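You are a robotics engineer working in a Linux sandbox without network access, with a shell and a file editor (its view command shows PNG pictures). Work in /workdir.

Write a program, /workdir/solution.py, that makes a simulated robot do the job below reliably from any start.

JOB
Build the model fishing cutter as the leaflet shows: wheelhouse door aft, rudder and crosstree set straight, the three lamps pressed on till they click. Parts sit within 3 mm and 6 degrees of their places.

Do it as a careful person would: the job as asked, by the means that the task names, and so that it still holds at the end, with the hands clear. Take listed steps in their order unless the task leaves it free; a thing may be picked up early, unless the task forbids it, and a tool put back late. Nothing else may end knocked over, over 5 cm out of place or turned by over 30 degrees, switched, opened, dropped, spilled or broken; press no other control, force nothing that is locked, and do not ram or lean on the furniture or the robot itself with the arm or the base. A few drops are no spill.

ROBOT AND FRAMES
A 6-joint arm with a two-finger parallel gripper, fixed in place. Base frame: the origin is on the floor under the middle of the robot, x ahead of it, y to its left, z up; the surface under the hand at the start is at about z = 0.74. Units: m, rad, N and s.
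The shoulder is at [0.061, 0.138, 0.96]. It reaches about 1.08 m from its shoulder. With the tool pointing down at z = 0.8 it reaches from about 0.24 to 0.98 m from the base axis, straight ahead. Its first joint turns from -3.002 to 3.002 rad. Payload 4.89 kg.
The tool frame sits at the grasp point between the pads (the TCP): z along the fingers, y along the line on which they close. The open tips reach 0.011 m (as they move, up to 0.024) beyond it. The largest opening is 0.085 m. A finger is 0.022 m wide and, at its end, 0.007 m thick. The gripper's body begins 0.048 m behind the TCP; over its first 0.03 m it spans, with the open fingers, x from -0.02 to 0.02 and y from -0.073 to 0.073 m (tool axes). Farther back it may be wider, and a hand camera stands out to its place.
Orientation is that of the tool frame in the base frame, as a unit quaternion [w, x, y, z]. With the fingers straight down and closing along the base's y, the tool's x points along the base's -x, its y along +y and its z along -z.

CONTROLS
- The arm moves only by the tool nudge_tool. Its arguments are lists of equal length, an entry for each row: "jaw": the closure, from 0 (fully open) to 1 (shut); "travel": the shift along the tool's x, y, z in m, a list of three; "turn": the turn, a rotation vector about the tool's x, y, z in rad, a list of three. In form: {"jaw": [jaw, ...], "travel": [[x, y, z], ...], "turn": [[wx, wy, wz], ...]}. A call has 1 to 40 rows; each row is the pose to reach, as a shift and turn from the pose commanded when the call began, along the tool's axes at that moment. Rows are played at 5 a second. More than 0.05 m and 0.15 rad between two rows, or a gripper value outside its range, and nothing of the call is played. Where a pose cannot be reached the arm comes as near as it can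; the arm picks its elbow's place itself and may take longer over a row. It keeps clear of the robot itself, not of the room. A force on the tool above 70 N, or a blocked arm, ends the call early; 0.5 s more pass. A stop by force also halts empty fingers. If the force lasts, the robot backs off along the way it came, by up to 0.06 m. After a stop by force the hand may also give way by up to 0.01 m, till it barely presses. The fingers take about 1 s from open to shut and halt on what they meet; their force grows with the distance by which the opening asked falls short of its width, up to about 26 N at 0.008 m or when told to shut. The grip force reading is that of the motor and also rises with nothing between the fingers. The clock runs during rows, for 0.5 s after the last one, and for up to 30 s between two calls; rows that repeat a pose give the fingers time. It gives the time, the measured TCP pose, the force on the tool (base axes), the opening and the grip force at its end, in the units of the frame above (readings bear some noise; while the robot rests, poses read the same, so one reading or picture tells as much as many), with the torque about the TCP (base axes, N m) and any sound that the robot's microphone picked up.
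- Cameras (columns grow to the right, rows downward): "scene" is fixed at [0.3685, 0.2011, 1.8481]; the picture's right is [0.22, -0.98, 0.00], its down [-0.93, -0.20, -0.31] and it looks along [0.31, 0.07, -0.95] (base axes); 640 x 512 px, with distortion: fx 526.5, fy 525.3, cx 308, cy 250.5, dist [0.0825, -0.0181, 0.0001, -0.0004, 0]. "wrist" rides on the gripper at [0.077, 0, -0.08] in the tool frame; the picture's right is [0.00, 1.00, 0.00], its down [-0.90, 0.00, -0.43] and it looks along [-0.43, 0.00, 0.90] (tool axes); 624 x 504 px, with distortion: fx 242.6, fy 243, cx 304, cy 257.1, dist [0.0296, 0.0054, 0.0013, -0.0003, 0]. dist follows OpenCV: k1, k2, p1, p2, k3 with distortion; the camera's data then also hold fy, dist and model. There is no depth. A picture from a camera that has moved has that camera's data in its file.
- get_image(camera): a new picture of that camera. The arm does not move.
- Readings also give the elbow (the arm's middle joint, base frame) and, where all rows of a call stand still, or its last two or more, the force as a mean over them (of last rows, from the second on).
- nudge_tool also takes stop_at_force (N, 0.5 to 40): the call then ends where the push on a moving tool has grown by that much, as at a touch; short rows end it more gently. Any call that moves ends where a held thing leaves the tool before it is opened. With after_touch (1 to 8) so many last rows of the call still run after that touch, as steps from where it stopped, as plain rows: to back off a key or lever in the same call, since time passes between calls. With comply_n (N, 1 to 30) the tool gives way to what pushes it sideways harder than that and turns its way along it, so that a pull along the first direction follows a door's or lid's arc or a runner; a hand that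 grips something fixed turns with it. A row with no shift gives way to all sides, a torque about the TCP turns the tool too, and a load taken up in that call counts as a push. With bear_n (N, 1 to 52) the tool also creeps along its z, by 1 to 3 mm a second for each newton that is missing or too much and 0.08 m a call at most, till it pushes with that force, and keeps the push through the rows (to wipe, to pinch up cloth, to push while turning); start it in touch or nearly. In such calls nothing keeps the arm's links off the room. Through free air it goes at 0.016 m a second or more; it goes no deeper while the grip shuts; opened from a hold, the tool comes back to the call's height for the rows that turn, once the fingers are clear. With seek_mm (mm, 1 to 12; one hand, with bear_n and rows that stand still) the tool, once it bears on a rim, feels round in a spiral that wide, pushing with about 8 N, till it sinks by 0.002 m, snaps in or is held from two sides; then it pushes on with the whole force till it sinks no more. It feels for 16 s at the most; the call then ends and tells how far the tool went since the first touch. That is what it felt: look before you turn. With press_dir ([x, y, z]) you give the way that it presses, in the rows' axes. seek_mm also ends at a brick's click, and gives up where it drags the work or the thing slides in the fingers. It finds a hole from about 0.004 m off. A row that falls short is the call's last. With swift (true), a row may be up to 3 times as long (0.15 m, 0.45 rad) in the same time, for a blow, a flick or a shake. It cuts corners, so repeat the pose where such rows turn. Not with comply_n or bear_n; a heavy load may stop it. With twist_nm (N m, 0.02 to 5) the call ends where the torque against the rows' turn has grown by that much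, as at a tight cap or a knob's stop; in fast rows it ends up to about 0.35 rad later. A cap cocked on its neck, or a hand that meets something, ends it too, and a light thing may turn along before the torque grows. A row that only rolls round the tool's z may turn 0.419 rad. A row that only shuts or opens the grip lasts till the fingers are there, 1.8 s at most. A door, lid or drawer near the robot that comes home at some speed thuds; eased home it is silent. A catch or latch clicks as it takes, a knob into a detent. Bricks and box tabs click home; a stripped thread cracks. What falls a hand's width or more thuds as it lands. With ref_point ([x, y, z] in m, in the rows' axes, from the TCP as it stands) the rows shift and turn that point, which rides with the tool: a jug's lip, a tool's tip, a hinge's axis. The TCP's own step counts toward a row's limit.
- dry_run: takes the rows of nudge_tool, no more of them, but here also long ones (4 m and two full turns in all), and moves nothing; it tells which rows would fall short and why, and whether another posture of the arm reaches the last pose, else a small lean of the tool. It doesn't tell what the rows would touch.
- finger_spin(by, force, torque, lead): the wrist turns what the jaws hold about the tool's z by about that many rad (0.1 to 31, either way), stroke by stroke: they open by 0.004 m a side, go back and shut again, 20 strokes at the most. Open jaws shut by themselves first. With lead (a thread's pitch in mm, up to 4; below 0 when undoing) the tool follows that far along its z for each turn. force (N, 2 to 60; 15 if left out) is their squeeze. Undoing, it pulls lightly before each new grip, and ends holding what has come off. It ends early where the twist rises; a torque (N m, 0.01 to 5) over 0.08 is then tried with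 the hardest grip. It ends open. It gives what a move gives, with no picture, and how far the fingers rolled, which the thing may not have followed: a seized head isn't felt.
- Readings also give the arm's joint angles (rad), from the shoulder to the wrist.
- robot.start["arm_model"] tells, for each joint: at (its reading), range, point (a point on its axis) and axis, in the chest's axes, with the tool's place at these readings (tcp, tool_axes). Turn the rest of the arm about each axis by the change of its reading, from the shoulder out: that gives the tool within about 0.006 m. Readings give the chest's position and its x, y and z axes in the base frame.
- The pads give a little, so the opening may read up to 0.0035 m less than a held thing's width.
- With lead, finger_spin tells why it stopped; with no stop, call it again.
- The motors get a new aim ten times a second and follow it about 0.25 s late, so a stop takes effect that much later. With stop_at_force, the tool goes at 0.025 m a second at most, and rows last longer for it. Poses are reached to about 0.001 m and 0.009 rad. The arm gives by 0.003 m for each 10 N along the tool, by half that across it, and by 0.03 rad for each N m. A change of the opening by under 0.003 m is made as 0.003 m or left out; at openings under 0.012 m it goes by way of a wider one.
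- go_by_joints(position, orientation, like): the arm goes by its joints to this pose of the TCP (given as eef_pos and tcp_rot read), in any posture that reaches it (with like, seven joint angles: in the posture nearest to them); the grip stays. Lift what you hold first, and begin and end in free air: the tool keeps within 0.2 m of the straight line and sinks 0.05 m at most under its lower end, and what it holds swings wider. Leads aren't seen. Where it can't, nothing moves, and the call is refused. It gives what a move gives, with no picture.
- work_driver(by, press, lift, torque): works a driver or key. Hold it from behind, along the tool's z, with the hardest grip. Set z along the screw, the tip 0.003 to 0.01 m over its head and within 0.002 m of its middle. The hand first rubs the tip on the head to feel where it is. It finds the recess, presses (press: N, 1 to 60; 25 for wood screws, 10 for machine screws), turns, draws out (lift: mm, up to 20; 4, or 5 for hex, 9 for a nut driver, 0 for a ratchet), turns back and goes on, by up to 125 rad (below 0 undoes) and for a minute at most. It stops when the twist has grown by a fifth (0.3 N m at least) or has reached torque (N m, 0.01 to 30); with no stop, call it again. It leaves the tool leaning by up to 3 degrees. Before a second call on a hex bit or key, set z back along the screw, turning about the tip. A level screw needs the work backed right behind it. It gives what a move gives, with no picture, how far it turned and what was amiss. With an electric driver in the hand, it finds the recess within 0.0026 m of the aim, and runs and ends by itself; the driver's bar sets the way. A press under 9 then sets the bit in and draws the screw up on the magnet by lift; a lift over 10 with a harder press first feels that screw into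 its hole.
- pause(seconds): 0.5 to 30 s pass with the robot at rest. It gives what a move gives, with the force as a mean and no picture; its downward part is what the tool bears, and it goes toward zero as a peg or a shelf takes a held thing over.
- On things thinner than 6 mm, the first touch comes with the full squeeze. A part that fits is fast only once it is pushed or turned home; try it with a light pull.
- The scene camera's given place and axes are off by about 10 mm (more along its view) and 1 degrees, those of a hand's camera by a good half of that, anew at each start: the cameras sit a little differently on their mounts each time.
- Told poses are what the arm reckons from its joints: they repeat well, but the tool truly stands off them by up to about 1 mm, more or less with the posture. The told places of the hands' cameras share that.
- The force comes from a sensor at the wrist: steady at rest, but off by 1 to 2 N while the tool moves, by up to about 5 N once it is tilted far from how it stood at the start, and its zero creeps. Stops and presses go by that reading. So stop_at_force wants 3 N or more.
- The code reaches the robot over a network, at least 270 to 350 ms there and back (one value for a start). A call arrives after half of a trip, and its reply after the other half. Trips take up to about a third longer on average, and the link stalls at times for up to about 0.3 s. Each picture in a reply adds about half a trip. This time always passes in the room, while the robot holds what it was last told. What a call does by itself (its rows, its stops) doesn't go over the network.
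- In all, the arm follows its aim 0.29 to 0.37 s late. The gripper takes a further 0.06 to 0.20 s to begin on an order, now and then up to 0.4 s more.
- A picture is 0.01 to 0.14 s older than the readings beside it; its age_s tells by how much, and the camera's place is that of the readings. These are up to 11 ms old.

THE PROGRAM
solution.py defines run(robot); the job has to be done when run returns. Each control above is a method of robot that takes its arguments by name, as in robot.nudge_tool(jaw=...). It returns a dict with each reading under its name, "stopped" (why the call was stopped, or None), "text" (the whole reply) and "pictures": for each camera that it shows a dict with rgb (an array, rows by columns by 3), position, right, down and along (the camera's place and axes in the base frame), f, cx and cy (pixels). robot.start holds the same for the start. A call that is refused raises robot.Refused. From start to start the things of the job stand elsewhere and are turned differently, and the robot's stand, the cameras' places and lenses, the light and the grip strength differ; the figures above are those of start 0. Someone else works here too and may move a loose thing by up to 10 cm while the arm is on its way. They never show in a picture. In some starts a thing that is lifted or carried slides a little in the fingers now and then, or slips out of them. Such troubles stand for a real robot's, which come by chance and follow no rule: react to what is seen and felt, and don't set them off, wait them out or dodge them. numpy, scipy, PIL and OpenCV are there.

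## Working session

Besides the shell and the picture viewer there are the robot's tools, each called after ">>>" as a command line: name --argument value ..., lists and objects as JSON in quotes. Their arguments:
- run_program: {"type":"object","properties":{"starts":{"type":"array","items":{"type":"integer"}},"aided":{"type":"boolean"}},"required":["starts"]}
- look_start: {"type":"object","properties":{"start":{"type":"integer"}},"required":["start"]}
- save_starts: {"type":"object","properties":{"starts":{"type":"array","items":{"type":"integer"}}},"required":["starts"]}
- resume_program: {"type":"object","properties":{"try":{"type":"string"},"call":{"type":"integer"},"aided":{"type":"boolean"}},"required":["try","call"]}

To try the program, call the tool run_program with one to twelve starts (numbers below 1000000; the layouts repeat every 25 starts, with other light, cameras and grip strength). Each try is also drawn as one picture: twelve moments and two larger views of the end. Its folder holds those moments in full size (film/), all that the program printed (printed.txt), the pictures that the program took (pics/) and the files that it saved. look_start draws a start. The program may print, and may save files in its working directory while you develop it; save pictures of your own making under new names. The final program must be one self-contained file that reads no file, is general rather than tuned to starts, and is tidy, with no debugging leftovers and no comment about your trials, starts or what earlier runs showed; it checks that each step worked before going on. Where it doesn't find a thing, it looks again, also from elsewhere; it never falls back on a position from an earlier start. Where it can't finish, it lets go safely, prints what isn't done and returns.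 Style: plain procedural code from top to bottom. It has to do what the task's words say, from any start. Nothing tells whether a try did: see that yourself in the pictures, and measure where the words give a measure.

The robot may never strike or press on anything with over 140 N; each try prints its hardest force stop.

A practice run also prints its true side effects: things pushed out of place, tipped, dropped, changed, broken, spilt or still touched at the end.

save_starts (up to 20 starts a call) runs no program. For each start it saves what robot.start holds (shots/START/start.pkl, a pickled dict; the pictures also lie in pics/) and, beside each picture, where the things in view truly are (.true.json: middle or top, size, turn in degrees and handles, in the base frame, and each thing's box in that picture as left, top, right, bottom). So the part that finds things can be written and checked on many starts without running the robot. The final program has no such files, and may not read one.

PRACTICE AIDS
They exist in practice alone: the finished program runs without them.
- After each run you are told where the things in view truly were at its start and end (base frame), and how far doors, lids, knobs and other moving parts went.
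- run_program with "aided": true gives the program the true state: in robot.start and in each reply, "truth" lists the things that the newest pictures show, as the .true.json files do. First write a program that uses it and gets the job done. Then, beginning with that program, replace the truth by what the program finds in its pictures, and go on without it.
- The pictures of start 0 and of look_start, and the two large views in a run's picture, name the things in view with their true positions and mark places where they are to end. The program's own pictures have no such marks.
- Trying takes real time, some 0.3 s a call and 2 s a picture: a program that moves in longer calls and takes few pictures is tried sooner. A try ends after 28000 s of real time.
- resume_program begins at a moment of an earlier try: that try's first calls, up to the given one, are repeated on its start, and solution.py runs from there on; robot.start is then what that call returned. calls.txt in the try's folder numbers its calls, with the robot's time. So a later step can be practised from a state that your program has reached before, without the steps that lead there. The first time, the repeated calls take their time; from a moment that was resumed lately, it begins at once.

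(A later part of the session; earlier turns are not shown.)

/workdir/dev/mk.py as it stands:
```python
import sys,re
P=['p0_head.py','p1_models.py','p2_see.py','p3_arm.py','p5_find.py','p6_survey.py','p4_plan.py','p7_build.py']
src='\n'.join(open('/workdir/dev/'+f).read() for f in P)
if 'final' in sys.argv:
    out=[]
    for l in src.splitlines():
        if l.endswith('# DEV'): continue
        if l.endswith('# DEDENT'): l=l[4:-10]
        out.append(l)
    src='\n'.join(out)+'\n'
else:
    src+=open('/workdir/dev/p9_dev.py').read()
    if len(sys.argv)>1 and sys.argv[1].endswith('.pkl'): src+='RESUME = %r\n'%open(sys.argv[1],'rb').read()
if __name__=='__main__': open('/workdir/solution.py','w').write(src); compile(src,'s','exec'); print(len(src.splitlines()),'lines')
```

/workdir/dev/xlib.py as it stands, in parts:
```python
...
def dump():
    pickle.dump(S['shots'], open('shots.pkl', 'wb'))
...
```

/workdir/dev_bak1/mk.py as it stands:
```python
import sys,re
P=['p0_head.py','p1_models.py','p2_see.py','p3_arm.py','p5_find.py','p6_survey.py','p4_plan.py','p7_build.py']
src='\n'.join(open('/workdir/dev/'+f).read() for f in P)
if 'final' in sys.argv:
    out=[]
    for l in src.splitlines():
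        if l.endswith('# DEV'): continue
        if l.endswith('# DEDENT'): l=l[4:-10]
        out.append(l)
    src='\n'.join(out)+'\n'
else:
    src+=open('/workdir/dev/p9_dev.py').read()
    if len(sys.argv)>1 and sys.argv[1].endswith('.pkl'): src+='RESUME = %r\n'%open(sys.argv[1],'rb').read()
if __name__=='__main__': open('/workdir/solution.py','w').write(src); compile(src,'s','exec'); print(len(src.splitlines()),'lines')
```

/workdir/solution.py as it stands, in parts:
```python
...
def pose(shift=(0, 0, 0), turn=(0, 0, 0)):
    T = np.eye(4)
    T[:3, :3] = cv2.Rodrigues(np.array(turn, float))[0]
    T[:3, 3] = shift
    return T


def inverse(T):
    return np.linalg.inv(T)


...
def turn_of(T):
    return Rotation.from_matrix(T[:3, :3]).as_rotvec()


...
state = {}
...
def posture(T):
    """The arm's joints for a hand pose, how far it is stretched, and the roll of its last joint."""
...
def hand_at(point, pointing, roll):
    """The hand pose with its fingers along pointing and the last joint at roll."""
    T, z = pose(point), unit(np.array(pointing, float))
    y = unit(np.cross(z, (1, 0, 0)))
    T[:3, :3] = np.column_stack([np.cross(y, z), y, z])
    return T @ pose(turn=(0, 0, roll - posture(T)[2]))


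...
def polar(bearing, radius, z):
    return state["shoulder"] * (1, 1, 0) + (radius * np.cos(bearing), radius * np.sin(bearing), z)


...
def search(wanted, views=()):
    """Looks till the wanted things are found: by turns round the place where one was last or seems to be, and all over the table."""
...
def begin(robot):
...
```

View /workdir/v/a.png

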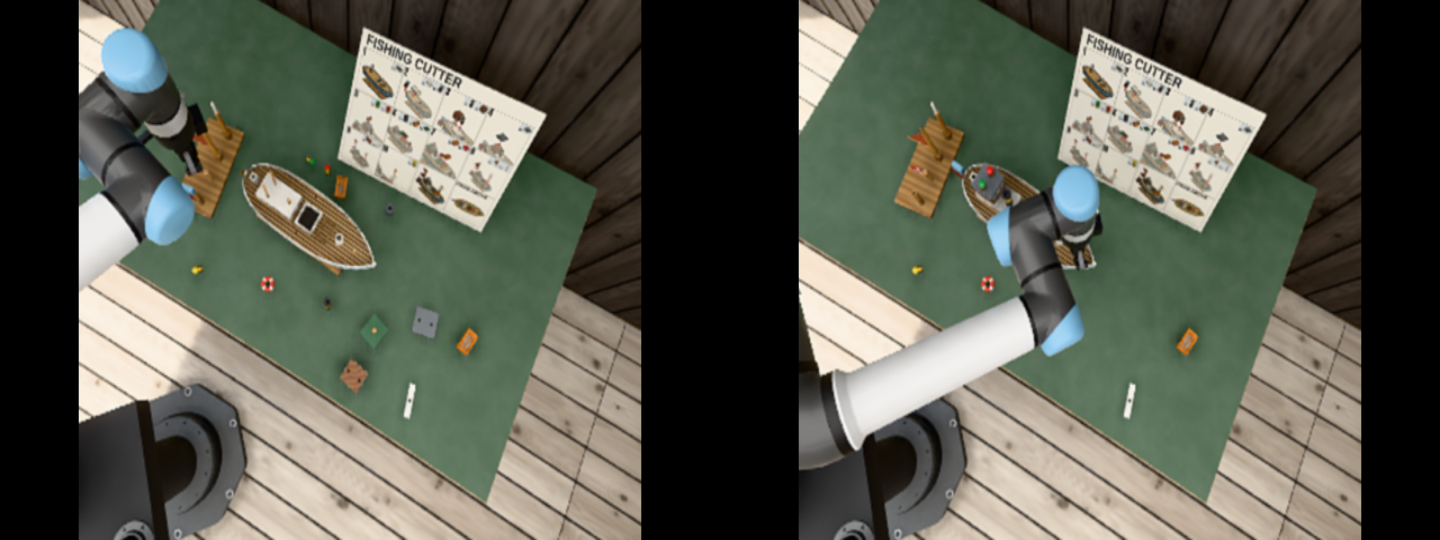

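```bash
cd /workdir/dev; python mk.py; cat >> ../solution.py <<'E'

import re
def run(robot):
    begin(robot)
    rows_out = []
    for sign in (-1, 1):
      for d in ((0, 0), (0.8, 0), (0, 0.8), (0, -0.8), (-0.5, 0)):
        res = ""
        for z in (780, 900, 1050):
            for r in (450, 550, 650, 750, 850):
                bs = sign * np.r_[0, 0.5, 1.0, np.linspace(1.2, 2.4, 31)]
                P = [hand_at(polar(b, r, z), pose(turn=(0, 0, b))[:3, :3] @ (d[0], d[1], -1), 0) for b in bs]
                if not 230 < posture(P[0])[1] < 800: res += "   - "; continue
                rows = [inverse(state["hand"]) @ T for T in P]
                t = robot.dry_run(jaw=[0]*len(rows), travel=[(row[:3, 3] / 1000).tolist() for row in rows], turn=[turn_of(row).tolist() for row in rows])["text"]
                m = re.search(r"\(row (\d+): ([^;]*)", t)
                if m:
                    T = P[int(m.group(1)) - 1]; j = posture(T)[0]; side = j[0] - state["shoulder"]; sw = np.arctan2(-side[0], side[1])
                    res += "%5.2f" % sw + ("" if "body" in m.group(2) else "*")
                    rows_out.append((sign, d, z, r, sw, m.group(2), j))
                else: res += "  ok "
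            res += " |"
        print(sign, d, res)
    pickle.dump(rows_out, open("lim.pkl", "wb"))
E
```

```text
1739 lines
```

>>> run_program --starts '[56,0]' --aided true

```text
start 56: the program ran to its end; ended at 48 s after 132 calls; force stops 0; side effects: none; picture: runs/022_start56/film.png
truly, at the start (base frame, m): cutter hull middle [0.396, -0.692, 0.821], turned -139.0 degrees; engine casing middle [0.242, -0.977, 0.76], turned 132.0 degrees; wheelhouse middle [0.054, -0.708, 0.76], turned -54.0 degrees; wheelhouse roof middle [0.106, -0.916, 0.744], turned 146.0 degrees; funnel middle [0.215, -0.69, 0.764], turned -147.0 degrees; fish hatch middle [0.127, -0.785, 0.755], turned 29.0 degrees; lifebuoy middle [0.306, -0.553, 0.745], turned 131.0 degrees; fish box middle [0.458, -0.799, 0.751], turned 64.0 degrees; fish box middle [0.037, -1.001, 0.751], turned 33.0 degrees; capstan middle [0.37, -0.908, 0.752], turned 31.0 degrees; main mast middle [0.668, -0.541, 0.822], turned -128.0 degrees; crosstree middle [-0.033, -0.825, 0.744], turned -123.0 degrees; mizzen mast middle [0.644, -0.479, 0.82], turned -128.0 degrees; danish flag middle [0.59, -0.457, 0.782], turned -128.0 degrees; rudder middle [0.546, -0.42, 0.792], turned -128.0 degrees; red side lamp middle [0.514, -0.778, 0.747], turned -7.0 degrees
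truly, at the end (base frame, m): cutter hull middle [0.396, -0.692, 0.821], turned -139.0 degrees; engine casing middle [0.242, -0.977, 0.76], turned 132.0 degrees; wheelhouse middle [0.054, -0.708, 0.76], turned -54.0 degrees; wheelhouse roof middle [0.106, -0.916, 0.744], turned 146.0 degrees; funnel middle [0.215, -0.69, 0.764], turned -147.0 degrees; fish hatch middle [0.127, -0.785, 0.755], turned 29.0 degrees; lifebuoy middle [0.306, -0.553, 0.745], turned 131.0 degrees; fish box middle [0.458, -0.799, 0.751], turned 64.0 degrees; fish box middle [0.037, -1.001, 0.751], turned 33.0 degrees; capstan middle [0.37, -0.908, 0.752], turned 31.0 degrees; main mast middle [0.668, -0.541, 0.822], turned -128.0 degrees; crosstree middle [-0.033, -0.825, 0.744], turned -123.0 degrees; mizzen mast middle [0.644, -0.479, 0.82], turned -128.0 degrees; danish flag middle [0.59, -0.457, 0.782], turned -128.0 degrees; rudder middle [0.546, -0.42, 0.792], turned -128.0 degrees; red side lamp middle [0.514, -0.778, 0.747], turned -7.0 degrees
-1 (0, 0) -1.98-1.93-2.01-2.22  ok  |-2.02-1.97-1.97-2.06  ok  |-1.98-2.01-1.93-2.02   -  |
-1 (0.8, 0)    - -1.98-2.07-2.23  ok  |   - -1.94-1.91-1.99-2.11 |-1.95-1.90-2.03-1.91-1.99 |
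-1 (0, 0.8) -1.93-1.99-2.07  ok   ok  |-2.01-1.91-1.99-2.09  ok  |-2.01-2.03-1.95-2.01   -  |
-1 (0, -0.8) -1.92-2.01-2.13  ok   ok  |-2.04-1.93-1.97-2.14  ok  |-2.04-2.01-1.93-2.02   -  |
-1 (-0.5, 0) -1.96-2.01-2.22  ok    -  |-1.96-1.97-2.06  ok    -  |-2.04-1.93-2.02   -    -  |
1 (0, 0)   ok   ok   ok   ok   ok  |  ok   ok   ok   ok   ok  | 1.78  ok   ok   ok    -  |
1 (0.8, 0)    -   ok   ok   ok   ok  |   -   ok   ok   ok   ok  | 0.73 1.86  ok   ok   ok  |
1 (0, 0.8)   ok   ok   ok   ok   ok  |  ok   ok   ok   ok   ok  |  ok   ok   ok   ok    -  |
1 (0, -0.8)   ok   ok   ok   ok   ok  |  ok   ok   ok   ok   ok  | 2.04  ok   ok   ok    -  |
1 (-0.5, 0)   ok   ok   ok   ok    -  |  ok   ok   ok   ok    -  |  ok   ok   ok    -    -  |

start 0: the program ran to its end; ended at 57 s after 132 calls; force stops 0; side effects: none; picture: runs/022_start0/film.png
truly, at the start (base frame, m): cutter hull middle [0.755, 0.38, 0.821], turned 176.0 degrees; engine casing middle [0.637, 0.015, 0.76], turned -71.0 degrees; wheelhouse middle [0.496, -0.161, 0.76], turned -70.0 degrees; wheelhouse roof middle [0.481, 0.147, 0.744], turned -123.0 degrees; funnel middle [0.718, 0.127, 0.764], turned 99.0 degrees; fish hatch middle [0.603, 0.249, 0.755], turned -98.0 degrees; lifebuoy middle [0.557, 0.495, 0.745], turned 173.0 degrees; fish box middle [0.683, 0.224, 0.751], turned 9.0 degrees; fish box middle [0.74, -0.069, 0.751], turned -19.0 degrees; capstan middle [0.459, 0.483, 0.752], turned -68.0 degrees; main mast middle [0.72, 0.582, 0.822], turned -117.0 degrees; crosstree middle [0.465, -0.065, 0.744], turned -79.0 degrees; mizzen mast middle [0.684, 0.638, 0.82], turned -117.0 degrees; danish flag middle [0.627, 0.649, 0.782], turned -117.0 degrees; rudder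 middle [0.577, 0.677, 0.792], turned -117.0 degrees; red side lamp middle [0.637, 0.503, 0.747], turned -118.0 degrees
truly, at the end (base frame, m): cutter hull middle [0.755, 0.38, 0.821], turned 176.0 degrees; engine casing middle [0.637, 0.015, 0.76], turned -71.0 degrees; wheelhouse middle [0.496, -0.161, 0.76], turned -70.0 degrees; wheelhouse roof middle [0.481, 0.147, 0.744], turned -123.0 degrees; funnel middle [0.718, 0.127, 0.764], turned 99.0 degrees; fish hatch middle [0.603, 0.249, 0.755], turned -98.0 degrees; lifebuoy middle [0.557, 0.495, 0.745], turned 173.0 degrees; fish box middle [0.683, 0.224, 0.751], turned 9.0 degrees; fish box middle [0.74, -0.069, 0.751], turned -19.0 degrees; capstan middle [0.459, 0.483, 0.752], turned -68.0 degrees; main mast middle [0.72, 0.582, 0.822], turned -117.0 degrees; crosstree middle [0.465, -0.065, 0.744], turned -79.0 degrees; mizzen mast middle [0.684, 0.638, 0.82], turned -117.0 degrees; danish flag middle [0.627, 0.649, 0.782], turned -117.0 degrees; rudder middle [0.577, 0.677, 0.792], turned -117.0 degrees; red side lamp middle [0.637, 0.503, 0.747], turned -118.0 degrees
-1 (0, 0) -1.98-1.93-2.01-2.22  ok  |-2.02-1.97-1.97-2.06  ok  |-1.98-2.01-1.93-2.02   -  |
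-1 (0.8, 0)    - -1.98-2.07-2.23  ok  |   - -1.94-1.91-1.99-2.11 |-1.95-1.90-2.03-1.91-1.99 |
-1 (0, 0.8) -1.93-1.99-2.07  ok   ok  |-2.01-1.91-1.99-2.09  ok  |-2.01-2.03-1.95-2.01   -  |
-1 (0, -0.8) -1.92-2.01-2.13  ok   ok  |-2.04-1.93-1.97-2.14  ok  |-2.04-2.01-1.93-2.02   -  |
-1 (-0.5, 0) -1.96-2.01-2.22  ok    -  |-1.96-1.97-2.06  ok    -  |-2.04-1.93-2.02   -    -  |
1 (0, 0)   ok   ok   ok   ok   ok  |  ok   ok   ok   ok   ok  | 1.78  ok   ok   ok    -  |
1 (0.8, 0)    -   ok   ok   ok   ok  |   -   ok   ok   ok   ok  | 0.73 1.86  ok   ok   ok  |
1 (0, 0.8)   ok   ok   ok   ok   ok  |  ok   ok   ok   ok   ok  |  ok   ok   ok   ok    -  |
1 (0, -0.8)   ok   ok   ok   ok   ok  |  ok   ok   ok   ok   ok  | 2.04  ok   ok   ok    -  |
1 (-0.5, 0)   ok   ok   ok   ok    -  |  ok   ok   ok   ok    -  |  ok   ok   ok    -    -  |
```

```bash
cd /workdir/dev; wc -l p*.py; cat p0_head.py p3_arm.py
```

```text
  144 p0_head.py
  124 p1_models.py
  214 p2_see.py
  230 p3_arm.py
  176 p4_plan.py
  231 p5_find.py
  109 p6_survey.py
  446 p7_build.py
   58 p9_dev.py
   74 pf2.py
   62 pfit.py
 1868 total
"""Builds the model fishing cutter. Lengths are in mm, angles in rad, poses are 4 x 4 matrices."""
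import functools
import itertools

import cv2
import numpy as np
from scipy.interpolate import CubicSpline
from scipy.spatial import ConvexHull, KDTree
from scipy.spatial.transform import Rotation

# ---------------------------------------------------------------- poses


def pose(shift=(0, 0, 0), turn=(0, 0, 0)):
    T = np.eye(4)
    T[:3, :3] = cv2.Rodrigues(np.array(turn, float))[0]
    T[:3, 3] = shift
    return T


def inverse(T):
    return np.linalg.inv(T)


def carry(T, points):
    return np.asarray(points, float) @ T[:3, :3].T + T[:3, 3]


def turn_of(T):
    return Rotation.from_matrix(T[:3, :3]).as_rotvec()


def heading(T):
    return np.arctan2(T[1, 0], T[0, 0])


def wrap(angle):
    return (angle + np.pi) % (2 * np.pi) - np.pi


def length(v):
    return np.linalg.norm(v, axis=-1)


def unit(v):
    return v / (length(v)[..., None] + 1e-12)


def shifted(T, by):
    return pose(by) @ T


# ---------------------------------------------------------------- shapes made of convex solids

FACES = 14
VAGUE = (np.nan, np.nan, np.nan)


def edge(a, b, radius=0.0):
    """Samples along a line: point, direction, and the radius of the tube whose outline they mark."""
    a, b = np.array(a, float), np.array(b, float)
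    n = int(np.clip(length(b - a) / 1.5, 1, 24))
    points = a + (b - a) * (np.arange(n)[:, None] + 0.5) / n
    return np.c_[points, np.tile(unit(b - a), (n, 1)), np.full(n, radius)]


def circle(x, y, z, r, radius=0.0):
    a = np.linspace(0, 2 * np.pi, int(np.clip(5 * r, 16, 40)), endpoint=False)
    return np.c_[x + r * np.cos(a), y + r * np.sin(a), z + 0 * a, -np.sin(a), np.cos(a), 0 * a, radius + 0 * a]


def solid(corners, colour, edges=None):
    corners = np.array(corners, float)
    hull = ConvexHull(corners)
    planes = hull.equations[np.unique(hull.equations.round(3), axis=0, return_index=True)[1]]
    if colour is VAGUE:
        edges = []
    if edges is None:
        on = np.abs(corners @ planes[:, :3].T + planes[:, 3]) < 1e-3
        pairs = itertools.combinations(range(len(corners)), 2)
        edges = [edge(corners[i], corners[j]) for i, j in pairs if np.sum(on[i] & on[j]) > 1]
    planes = np.vstack([planes, np.tile([0, 0, 0, -1e3], (FACES - len(planes), 1))])
    return dict(corners=corners, planes=planes, colour=colour, edges=np.vstack([np.zeros((0, 7))] + edges),
                triangles=corners[hull.simplices])


def block(x0, x1, y0, y1, z0, z1, colour):
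    return solid(list(itertools.product((x0, x1), (y0, y1), (z0, z1))), colour)


def slab(x, half_x, half_y, z0, z1, colour):
    return block(x - half_x, x + half_x, -half_y, half_y, z0, z1, colour)


def plate(outline, half_y, colour):
    return solid([(x, y, z) for x, z in outline for y in (-half_y, half_y)], colour)


def rod(x, y, r, z0, z1, colour):
    a = np.arange(12) * np.pi / 6
    corners = [(x + r * np.cos(t), y + r * np.sin(t), z) for t in a for z in (z0, z1)]
    edges = [circle(x, y, z1, r)]
    if z1 - z0 > 1:
        edges += [circle(x, y, z0, r), edge((x, y, z0), (x, y, z1), r), edge((x, y, z0), (x, y, z1), -r)]
    return solid(corners, colour, edges)


def cone(r, z0, z1, colour):
    return solid([(r * np.cos(t), r * np.sin(t), z0) for t in np.arange(12) * np.pi / 6] + [(0, 0, z1)], colour, [])


def bore(x, y, r, z, colour=(30, 25, 20)):
    return rod(x, y, r, z - 0.1, z + 0.05, colour)


def tray(x, half_x, half_y, wall, z0, z1, colour):
    return [block(x - half_x, x - half_x + wall, -half_y, half_y, z0, z1, colour),
            block(x + half_x - wall, x + half_x, -half_y, half_y, z0, z1, colour),
            block(x - half_x, x + half_x, -half_y, wall - half_y, z0, z1, colour),
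            block(x - half_x, x + half_x, half_y - wall, half_y, z0, z1, colour)]


def shape(solids):
    low = np.array([s["corners"].min(0) for s in solids])
    high = np.array([s["corners"].max(0) for s in solids])
    return dict(solids=solids, planes=np.array([s["planes"] for s in solids]),
                corners=np.vstack([s["corners"] for s in solids]), edges=np.vstack([s["edges"] for s in solids]),
                colours=np.array([s["colour"] for s in solids], float),
                middles=(low + high) / 2, radii=length(high - low) / 2,
                middle=(low.min(0) + high.max(0)) / 2, radius=length(high.max(0) - low.min(0)) / 2)


def skin(body):
    """Points all over a shape's surface."""
    if "skin" not in body:
        spacing, points = np.clip(body["radius"] / 30, 3, 12), [body["corners"]]
        for a, b, c in np.vstack([s["triangles"] for s in body["solids"]]):
            n = int(max(length(a - b), length(b - c), length(c - a)) / spacing) + 1
            i, j = np.triu_indices(n + 1)
            points.append((np.outer(i, a) + np.outer(j - i, b) + np.outer(n - j, c)) / n)
        points = np.vstack(points)
        body["skin"] = points[np.unique((points / spacing).round(), axis=0, return_index=True)[1]]
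    return body["skin"]


# ---------------------------------------------------------------- the arm: reach, room and motion

FULL_WIDTH, STRETCH, ROLL = 85.2, 803.0, 2.88
UP = np.array([0.0, 0.0, 1.0])
CAMERA_MOUNT = pose((77, 0, -80), (0, -0.4444, 0)) @ pose(turn=(0, 0, np.pi / 2))
MOUNT_PLAY = (8, 6, 12, 0.012, 0.012, 0.012)


class Mishap(Exception):
    """A move did not do what it should: the step is begun anew."""


class GiveUp(Exception):
    """The job can't be finished."""


def tip_reach(width):
    return np.sqrt(58 ** 2 - (width / 2 - 5.5) ** 2) - 33.6


def finger_solids(width, margin=0.0):
    tip, half, solids = tip_reach(width), width / 2, []
    crank = 0.58 - np.arcsin((half - 5.5) / 58)
    out, back = 40 + 31.7 * np.cos(crank), 84 - 31.7 * np.sin(crank)
    for outline_yz, half_x in (
            ([(half, tip), (half + 7, tip), (half + 7, tip - 38), (half, tip - 38)], 11),
            ([(half + 7, tip - 8), (half + 12.5, tip - 11), (half + 14, tip - 42), (half + 7, tip - 42)], 8),
            ([(half + 1.5, tip - 38), (half + 14, tip - 38), (half + 14, tip - 48), (22, -78), (7, -78), (7, -72)], 19.5),
            ([(half + 7, tip - 36), (half + 20, tip - 36), (half + 33, tip - 46), (out, 5 - back), (out - 2, -9 - back),
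              (30, -93), (25, -70)], 13.5)):
        grown = outline_yz + margin * np.sign(outline_yz - np.mean(outline_yz, 0))
        for side in (1, -1):
            solids.append(solid([(x, side * y, z) for y, z in grown for x in (-half_x - margin, half_x + margin)], VAGUE))
    return solids + [block(-20, 20, -37, 37, -78, -48, VAGUE)]


@functools.lru_cache(None)
def hand_shape(width):
    return shape(finger_solids(width) + [rod(0, 0, 44, -200, -78, VAGUE), block(30, 100, -26, 26, -118, -70, VAGUE),
                                         block(-61, -30, -20, 20, -135, -76, VAGUE)])


def hand_with(width, item=None, hold=None):
    """The hand's shape, with a box round the item where hold is that item's pose in the hand."""
    if item is None:
        return hand_shape(round(width))
    corners = item["shape"]["corners"]
    box = list(itertools.product(*zip(corners.min(0), corners.max(0))))
    return shape(hand_shape(round(width))["solids"] + [solid(carry(hold, box), VAGUE)])


def posture(T):
    """The arm's joints for a hand pose, how far it is stretched, and the roll of its last joint."""
    wrist = T[:3, 3] - 242 * T[:3, 2] - state["shoulder"]
    swing = np.arctan2(wrist[1], wrist[0]) - np.arcsin(min(134 / length(wrist[:2]), 1))
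    side = np.array([-np.sin(swing), np.cos(swing), 0])
    out = unit(np.cross(T[:3, 2], side))
    reach = wrist - 100 * out - 134 * side
    stretch = length(reach)
    along = (425 ** 2 - 392 ** 2 + stretch ** 2) / (2 * stretch)
    elbow = unit(reach) * along + np.cross(unit(reach), side) * np.sqrt(max(425 ** 2 - along ** 2, 0))
    joints = state["shoulder"] + np.array([138 * side, elbow + 138 * side, elbow, reach, reach + 134 * side, wrist])
    return joints, stretch, np.arctan2(np.cross(T[:3, 0], out) @ T[:3, 2], -out @ T[:3, 0])


def reachable(T):
    joints, stretch, roll = posture(T)
    barred = any(length(joints[-1] - wrist) < 60 for wrist in state["barred"])
    return 230 < stretch < STRETCH and abs(roll) < ROLL and T[2, 2] < -0.4 and not barred


def hand_at(point, pointing, roll):
    """The hand pose with its fingers along pointing and the last joint at roll."""
    T, z = pose(point), unit(np.array(pointing, float))
    y = unit(np.cross(z, (1, 0, 0)))
    T[:3, :3] = np.column_stack([np.cross(y, z), y, z])
    return T @ pose(turn=(0, 0, roll - posture(T)[2]))


def drawn_in(T):
    """The same pose, moved toward the robot as far as it takes to be in reach."""
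    roll = posture(T)[2]
    while posture(T)[1] > STRETCH - 1:
        T = hand_at(T[:3, 3] - 4 * unit((T[:3, 3] - state["shoulder"]) * (1, 1, 0)), T[:3, 2], roll)
    return T


def obstacles(*without):
    return np.vstack([np.zeros((0, 3))] + [carry(where(t), skin(t["shape"])) for t in all_but(state["held"], *without)])


def clearance(T, body, points):
    """The least gap, up to 30 mm, from the hand and the arm to the points."""
    local = carry(inverse(T), points)
    local = local[np.all((local > body["corners"].min(0) - 30) & (local < body["corners"].max(0) + 30), axis=1)]
    planes = body["planes"].reshape(-1, 4)
    gap = (local @ planes[:, :3].T + planes[:, 3]).reshape(len(local), len(body["planes"]), FACES).max(2).min(initial=30)
    joints = posture(T)[0]
    high = points[points[:, 2] > joints[:, 2].min() - 100]
    for a, b in zip(joints, joints[1:]):
        nearest = a + np.outer(np.clip((high - a) @ (b - a) / ((b - a) @ (b - a)), 0, 1), b - a)
        gap = min(gap, length(high - nearest).min(initial=999) - 68)
    return gap


def over_table(T, body):
    return carry(T, body["corners"])[:, 2].min() - state["table"]


def note(reply):
    w, x, y, z = reply["tcp_rot"]
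    state["read"] = pose(np.array(reply["eef_pos"]) * 1000, Rotation.from_quat([x, y, z, w]).as_rotvec())
    state["hand"] = shifted(state["read"], state["offset"])
    state["width"] = reply["width"] * 1000
    state["sounds"] += str(reply.get("heard") or "")


def play(poses, **options):
    """Takes the hand through the poses. Returns whether it was stopped on the way."""
    while poses:
        poses = straight(state["hand"], poses[0], 48) + poses[1:]
        rows = [inverse(state["hand"]) @ T for T in poses[:40]]
        rows = list(itertools.takewhile(lambda row: length(turn_of(row)) < 2.2, rows))
        reply = state["robot"].nudge_tool(jaw=[state["jaw"]] * len(rows), travel=[(row[:3, 3] / 1000).tolist() for row in rows],
                                          turn=[turn_of(row).tolist() for row in rows], **options)
        note(reply)
        log_play(reply, poses[len(rows) - 1], len(rows), options)  # DEV
        item = state["held"]
        if item and state["width"] < state["grip"] - 4:
            item.update(pose=where(item), on=None, lost=True, fell=True)
            state["held"] = None
            raise Mishap(f"the {item['kind']} slipped out")
        if reply["stopped"]:
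            return True
        poses = poses[len(rows):]
    return False


def straight(start, end, step=40.0):
    change = inverse(start) @ end
    n = int(max(length(change[:3, 3]) / step, length(turn_of(change)) / 0.11)) + 1
    return [start @ pose(change[:3, 3] * (i + 1) / n, turn_of(change) * (i + 1) / n) for i in range(n)]


def slide(end, step=40.0, **options):
    return play(straight(state["hand"], end, step) + [end], **options)


def set_width(width):
    state["jaw"] = float(np.clip(1 - width / FULL_WIDTH, 0, 1))
    play([state["hand"]] * 4)


def route(start, end, height):
    """Up to the height, round the robot and down again."""
    ends = []
    for T in (start, end):
        x, y, z = T[:3, 3] - state["shoulder"] * (1, 1, 0)
        bearing = np.arctan2(y, x)
        ends.append(np.r_[bearing, np.hypot(x, y), z, T[:3, 2] @ pose(turn=(0, 0, bearing))[:3, :3], posture(T)[2]])
    corners = [ends[0]] + [np.r_[e[:2], max(e[2], height), e[3:]] for e in ends] + [ends[1]]
    poses = [start]
    for a, b in zip(corners, corners[1:]):
        change = np.abs(b - a)
        n = int(max(length(change[:3] * (max(a[1], b[1]), 1, 1)) / 42, (change[0] + length(change[3:6]) + change[6]) / 0.13) + 0.999)
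        for v in np.linspace(a, b, n + 1)[1:]:
            swing = pose(state["shoulder"] * (1, 1, 0), (0, 0, v[0]))
            poses += straight(poses[-1], drawn_in(hand_at(carry(swing, (v[1], 0, v[2])), swing[:3, :3] @ v[3:6], v[6])), 46)
    return poses[1:] + straight(poses[-1], end)


def go(end, width=None):
    """Takes the hand to a pose by the lowest route that is clear, with care where it is tight. Returns whether it got there.
    Where the arm falls short, that place of its wrist is barred from then on."""
    held, start, points = state["held"], state["hand"], obstacles()
    body = hand_with(max(state["width"], width or 0), held, held and held["pose"])

    def room(T):
        return min(clearance(T, body, points), over_table(T, body) - 35)

    tight = [(T[:3, 3], min(room(T) - 2, 20)) for T in (start, end)]
    best = (-np.inf, None)
    for height in min(start[2, 3], end[2, 3]) + np.arange(0, 330, 30):
        poses = route(start, end, height)
        spare = min(room(T) - min([20] + [gap for at, gap in tight if length((T[:3, 3] - at)[:2]) < 12]) for T in poses)
        best = max(best, (spare, poses), key=lambda b: b[0])
        if spare >= 0:
            break
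    if width is not None:
        state["jaw"] = float(np.clip(1 - width / FULL_WIDTH, 0, 1))
    log("  go", end[:3, 3].round(), "height", round(height), "spare", round(best[0], 1), [round(g) for _, g in tight])  # DEV
    for near, poses in itertools.groupby(best[1] + [end], lambda T: clearance(T, body, points) < 10):
        poses = list(poses)
        if play(poses, **(dict(stop_at_force=12) if near else {})):
            return False
        miss = inverse(poses[-1]) @ state["hand"]
        if length(miss[:3, 3]) > 8 or length(turn_of(miss)) > 0.08:
            state["barred"].append(posture(end)[0][-1])
            log("!! barred", state["barred"][-1])  # DEV
            return False
    return True


def make_view(picture, camera=None, gain=1):
    told = pose(np.array(picture["position"]) * 1000)
    told[:3, :3] = Rotation.from_matrix(np.column_stack([picture[k] for k in ("right", "down", "along")])).as_matrix()
    lens = np.array([[picture["f"], 0, picture["cx"]], [0, picture.get("fy", picture["f"]), picture["cy"]], [0, 0, 1]])
    return dict(rgb=np.float32(picture["rgb"]) * gain, lens=lens, dist=np.array(picture.get("dist", np.zeros(5)), float),
                camera=camera or thing("camera", told), hand=told @ inverse(CAMERA_MOUNT), fingers=[])


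def balance(views):
    """Scales the views' colours so that the cloth has its usual one, and returns the gain."""
    some = np.vstack([view["rgb"][::3, ::3].reshape(-1, 3) for view in views])
    green = some[(some[:, 1] > 1.06 * some[:, 0]) & (some[:, 1] > 1.06 * some[:, 2]) & (some[:, 1] > 45)]
    gain = np.float32(CLOTH / np.median(green, 0)) if len(green) > 300 else 1
    for view in views:
        view["rgb"] *= gain
    return gain


def look():
    picture = state["robot"].get_image(camera="wrist")["pictures"]["wrist"]
    view = make_view(picture, state["camera"], state["gain"])
    view["fingers"] = [dict(shape=shape(finger_solids(state["width"], 0.8)), pose=np.eye(4), on="hand")]
    state["offset"] = view["hand"][:3, 3] - state["read"][:3, 3]
    state["hand"] = shifted(state["read"], state["offset"])
    keep(view, picture)  # DEV
    return view
```

```bash
cd /workdir/dev; cat p4_plan.py
```

```text
# ---------------------------------------------------------------- how each part may be held


def grip(axis, x, z, width, lowest=1.5, cost=0.0, firm=True):
    """The pads close along this axis of the part, round a point of it, and stay so far above its foot."""
    return dict(frame=pose((x, 0, z), axis), width=width, lowest=lowest, cost=cost, firm=firm)


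ACROSS, ALONG, ENDWISE = (0, 0, 0), (0, 0, np.pi / 2), (np.pi / 2, 0, 0)
LAMP_GRIPS = [grip(ACROSS, 0, 17.5, 14.6), grip(ENDWISE, 0, 11.8, 23.6, cost=6)]
GRIPS = {"casing": [grip(ACROSS, 6, 14, 56), grip(ENDWISE, 0, 10, 20, cost=3)]
         + [grip((0, 0, a), 32, 33, 8, 22, cost=8, firm=False) for a in np.arange(4) * np.pi / 4],
         "wheelhouse": [grip(ACROSS, 0, 33, 49.5), grip(ALONG, 0, 33, 48, cost=0.5), grip(ENDWISE, 0, 20, 40.2, cost=3)],
         "roof": [grip(ACROSS, 0, 5, 58), grip(ALONG, 0, 5, 56, cost=0.2)],
         "funnel": [grip(ACROSS, 0, 36, 20), grip(ACROSS, 0, 22, 20, cost=0.5), grip(ENDWISE, 0, 24, 48, cost=3)],
         "hatch": [grip(ACROSS, 0, 12, 56, 8.5), grip(ALONG, 0, 12, 50, 8.5, 0.2)]
         + [grip((0, 0, a), 0, 25, 11, 17, cost=3) for a in np.arange(4) * np.pi / 4],
         "box": [grip(ACROSS, 0, 17, 48, 7), grip(ALONG, 0, 17, 28, 7, 0.2), grip(ENDWISE, 0, 11.5, 23, cost=3)],
         "capstan": [grip(ACROSS, 0, 20, 23), grip(ENDWISE, 0, 12.5, 25, cost=3)],
         "crosstree": [grip(ALONG, 0, 5, 14), grip(ACROSS, 0, 5, 68, cost=0.2), grip(ENDWISE, 0, 4.35, 8.7, cost=3)],
         "lifebuoy": [grip(ACROSS, 0, 5, 32.5, 1.0)],
         "red lamp": LAMP_GRIPS, "green lamp": LAMP_GRIPS, "yellow lamp": LAMP_GRIPS,
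         "main mast": [grip(ACROSS, 0, 94, 11.5)],
         "mizzen mast": [grip(ACROSS, 0, 101, 11.6)] + [grip((0, 0, a), 0, 130, 5.8, cost=4) for a in np.arange(1, 4) * np.pi / 4],
         "flag": [grip(ACROSS, 0, 20, 14), grip(ALONG, -17.7, 18, 49.5, cost=3)],
         "rudder": [grip(ACROSS, -8, 12, 11.6, 3.5), grip(ALONG, -10.9, 12, 30.8, 3.5, 3)]}
OPEN_TO_LEAVE, STAND_OFF, MOST_LEAN = 9.0, 50.0, 1.12
BITES = [dict(depth=10, opening=15, cost=0), dict(depth=3.5, opening=7, cost=5)]


def backed(T, by):
    return T @ pose((0, 0, -by))


def is_round(item):
    return len(ALIKE[item["kind"]]) > 4


def lean(T):
    return np.arccos(np.clip(-T[..., 2, 2], -1, 1))


def seated_hand(body, hold, width, depth, lowest, ups):
    """Raises a hand, given in the part's axes, till its pads clear what the part rests on."""
    tip = tip_reach(width)
    hand = backed(hold, tip - depth)
    for up in ups:
        floor = lowest if up[2] > 0.99 else (body["corners"] @ up).min() + 1.2
        hand = shifted(hand, up * max(0, floor - (carry(hand, [(-11, 0, tip), (11, 0, tip)]) @ up).min()))
    middle = carry(inverse(hand), hold[:3, 3])
    return hand if abs(middle[0]) < 10 and middle[2] < tip + 1.5 else None


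def best_end(places, hand, width, opening, rise, points):
    """The place at which this hold leaves the arm most reach and the fingers most room, as (cost, place)."""
    ranked, shut, opened = [], hand_with(width), hand_with(min(width + opening, FULL_WIDTH))
    for P in places:
        T = P @ hand
        way = [T, backed(T, STAND_OFF), shifted(T, UP * rise)]
        if all(reachable(W) for W in way) and over_table(T, shut) > 0.3:
            _, stretch, roll = posture(way[1])
            ranked.append((0.15 * roll ** 2 + (max(0, stretch - 770) / 25) ** 2, P, way))
    best = (np.inf, None)
    for cost, P, way in sorted(ranked, key=lambda r: r[0]):
        if cost < best[0]:
            gap = min([clearance(way[0], shut, points)] + [clearance(W, opened, points) for W in way])
            if gap > 1:
                best = min(best, (cost + (max(0, 6 - gap) / 4) ** 2, P), key=lambda b: b[0])
    return best


def upright_holds(places, hold):
    """Those of the places at which the pads close most nearly level and the hand comes from above."""
    hands = places @ hold
    slope = np.abs(hands[:, 2, 1]) + 9 * (lean(hands) > MOST_LEAN)
    return places[slope < min(slope.min() + 0.05, 0.3)]


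def plan_hold(item, start, ends, rise, seating):
    """The best way to hold the item on its way from the start to one of the ends, or None."""
    kind, points, best = item["kind"], obstacles(item), dict(cost=np.inf)
    alike, pitches = np.array(ALIKE[kind]), np.radians(sorted(np.arange(-172.5, 181, 7.5), key=abs))
    firsts, lasts = start @ alike, np.vstack([end @ alike for end in ends])
    for bite, choice, pitch, side in itertools.product(BITES, GRIPS[kind], pitches, turns(1 + len(alike) % 2)):
        cost = bite["cost"] + choice["cost"] + item["doubt"] * CHANCE.random()
        if cost > best["cost"] or seating and not choice["firm"]:
            continue
        hold, width = choice["frame"] @ side @ pose(turn=(0, pitch, 0)) @ pose(turn=(np.pi, 0, 0)), choice["width"]
        starts, stops = upright_holds(firsts, hold), upright_holds(lasts, hold)
        if not len(starts) or not len(stops):
            continue
        cost += 3 * lean(starts[0] @ hold) ** 2 + (12 if seating else 3) * lean(stops[0] @ hold) ** 2
        hand = seated_hand(item["shape"], hold, width, bite["depth"], choice["lowest"], [starts[0][2, :3], stops[0][2, :3]])
        if hand is None or cost > best["cost"]:
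            continue
        take_cost, take = best_end(starts, hand, width, bite["opening"], 35 * bool(rise), points)
        if cost + take_cost < best["cost"]:
            leave_cost, leave = best_end(stops, hand, width, OPEN_TO_LEAVE, rise + 12 * bool(rise), points)
            if cost + take_cost + leave_cost < best["cost"]:
                turned = inverse(start) @ take
                best = dict(cost=cost + take_cost + leave_cost, hand=turned @ hand, end=leave @ inverse(turned),
                            width=width, opening=bite["opening"])
    return best if best["cost"] < np.inf else None


def free_spots(item, count):
    """Spots on the table, in easy reach and with room round them."""
    spots = table_grid(30)
    radius = length(spots - state["shoulder"][:2])
    spots = spots[(inside_table(spots) > 55) & (radius > 430) & (radius < 800)]
    room = np.minimum(KDTree(obstacles(item)[:, :2]).query(spots)[0] - item["shape"]["radius"], 110)
    score = room - 0.04 * length(spots - where(item)[:2, 3]) + 10 * CHANCE.normal(size=len(spots))
    return spots[np.argsort(-score)[:count]]


def on_table(spots, rest):
    return [pose((x, y, state["table"]), (0, 0, a)) @ rest for x, y in spots for a in np.arange(8) * np.pi / 4]


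def plan_regrip(item, seat, depth):
    """A move to a free spot, best one from which the part can then be taken to its seat, or None."""
    spots, best = free_spots(item, 2), None
    for rest in sorted(rests(item["kind"]), key=lambda T: -T[2, 2]):
        if plan_hold(item, where(item), on_table(spots, rest), 20, False):
            for end in on_table(spots, rest)[::8 if is_round(item) and abs(rest[2, 2]) > 0.9 else 1]:
                plan = plan_hold(item, where(item), [end], 20, False)
                if plan and (best is None or plan["cost"] < best["cost"]):
                    onward = plan_hold(item, plan["end"], [seat], depth, True)
                    plan["cost"] += onward["cost"] if onward else 100 + 20 * CHANCE.random()
                    best = plan if best is None or plan["cost"] < best["cost"] else best
    return best


def pinch(surface, closing):
    """A random hand pose that closes along this direction on points of a part's surface: cost, pose and width, or None."""
    level = unit(np.cross(closing, UP))
    pitch = CHANCE.normal() * 0.45
    pointing = np.cross(closing, level) * np.cos(pitch) + level * np.sin(pitch)
    T = pose(CHANCE.choice(surface))
    T[:3, :3] = np.column_stack([np.cross(closing, pointing), closing, pointing])
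    x, y, z = carry(inverse(T), surface).T
    between = (np.abs(x) < 10) & (z < 0.5) & (z > -30)
    low, high = y[between].min(), y[between].max()
    left, right = (np.c_[x, z][between & (np.abs(y - side) < 0.8)] for side in (low, high))
    opposed = left[KDTree(right).query(left)[0] < 2.5]
    if not len(opposed) or high - low > FULL_WIDTH - 6:
        return None
    cost = lean(T) ** 2 + 3 / len(opposed) + length(opposed.mean(0) - (x.mean(), z.mean())) / 12
    return cost, T @ pose((0, (low + high) / 2, 2.5 - tip_reach(high - low))), high - low


def plan_rescue(item):
    """Any grip by which a part that lies awkwardly can be lifted clear, or None."""
    T, points = where(item), obstacles(item)
    surface = carry(T, skin(item["shape"]))
    axes = np.vstack([(T @ S)[:3, :3].T for S in ALIKE[item["kind"]]])
    axes = np.vstack([axes, -axes])[np.abs(np.tile(axes[:, 2], 2)) < 0.75]
    grips = [found for found in (pinch(surface, axis) for axis in CHANCE.choice(axes, 3000)) if found and reachable(found[1])]
    for least in (1.5, 0, -1.5):
        for _, hand, width in sorted(grips, key=lambda found: found[0]):
            opened, way = hand_with(width + 6), [hand, backed(hand, 20), backed(hand, STAND_OFF), shifted(hand, UP * 35)]
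            if (over_table(hand, hand_with(width)) > 0 and clearance(hand, opened, surface) > 1.5
                    and all(reachable(W) and clearance(W, opened, points) > least for W in way)):
                return dict(hand=inverse(T) @ hand, width=width, opening=6)
    return None


def plan_move(item, seat, depth):
    """The next move of the part and whether it leads to the seat. A lying part is stood up on the table first, if it can be."""
    plan = plan_hold(item, where(item), [seat], depth, True)
    lying = abs(where(item)[2, 2]) < 0.85
    detour = plan_regrip(item, seat, depth) if plan is None or lying else None
    if detour and (plan is None or detour["cost"] + 0.5 < plan["cost"]):
        return detour, False
    return plan, True
```

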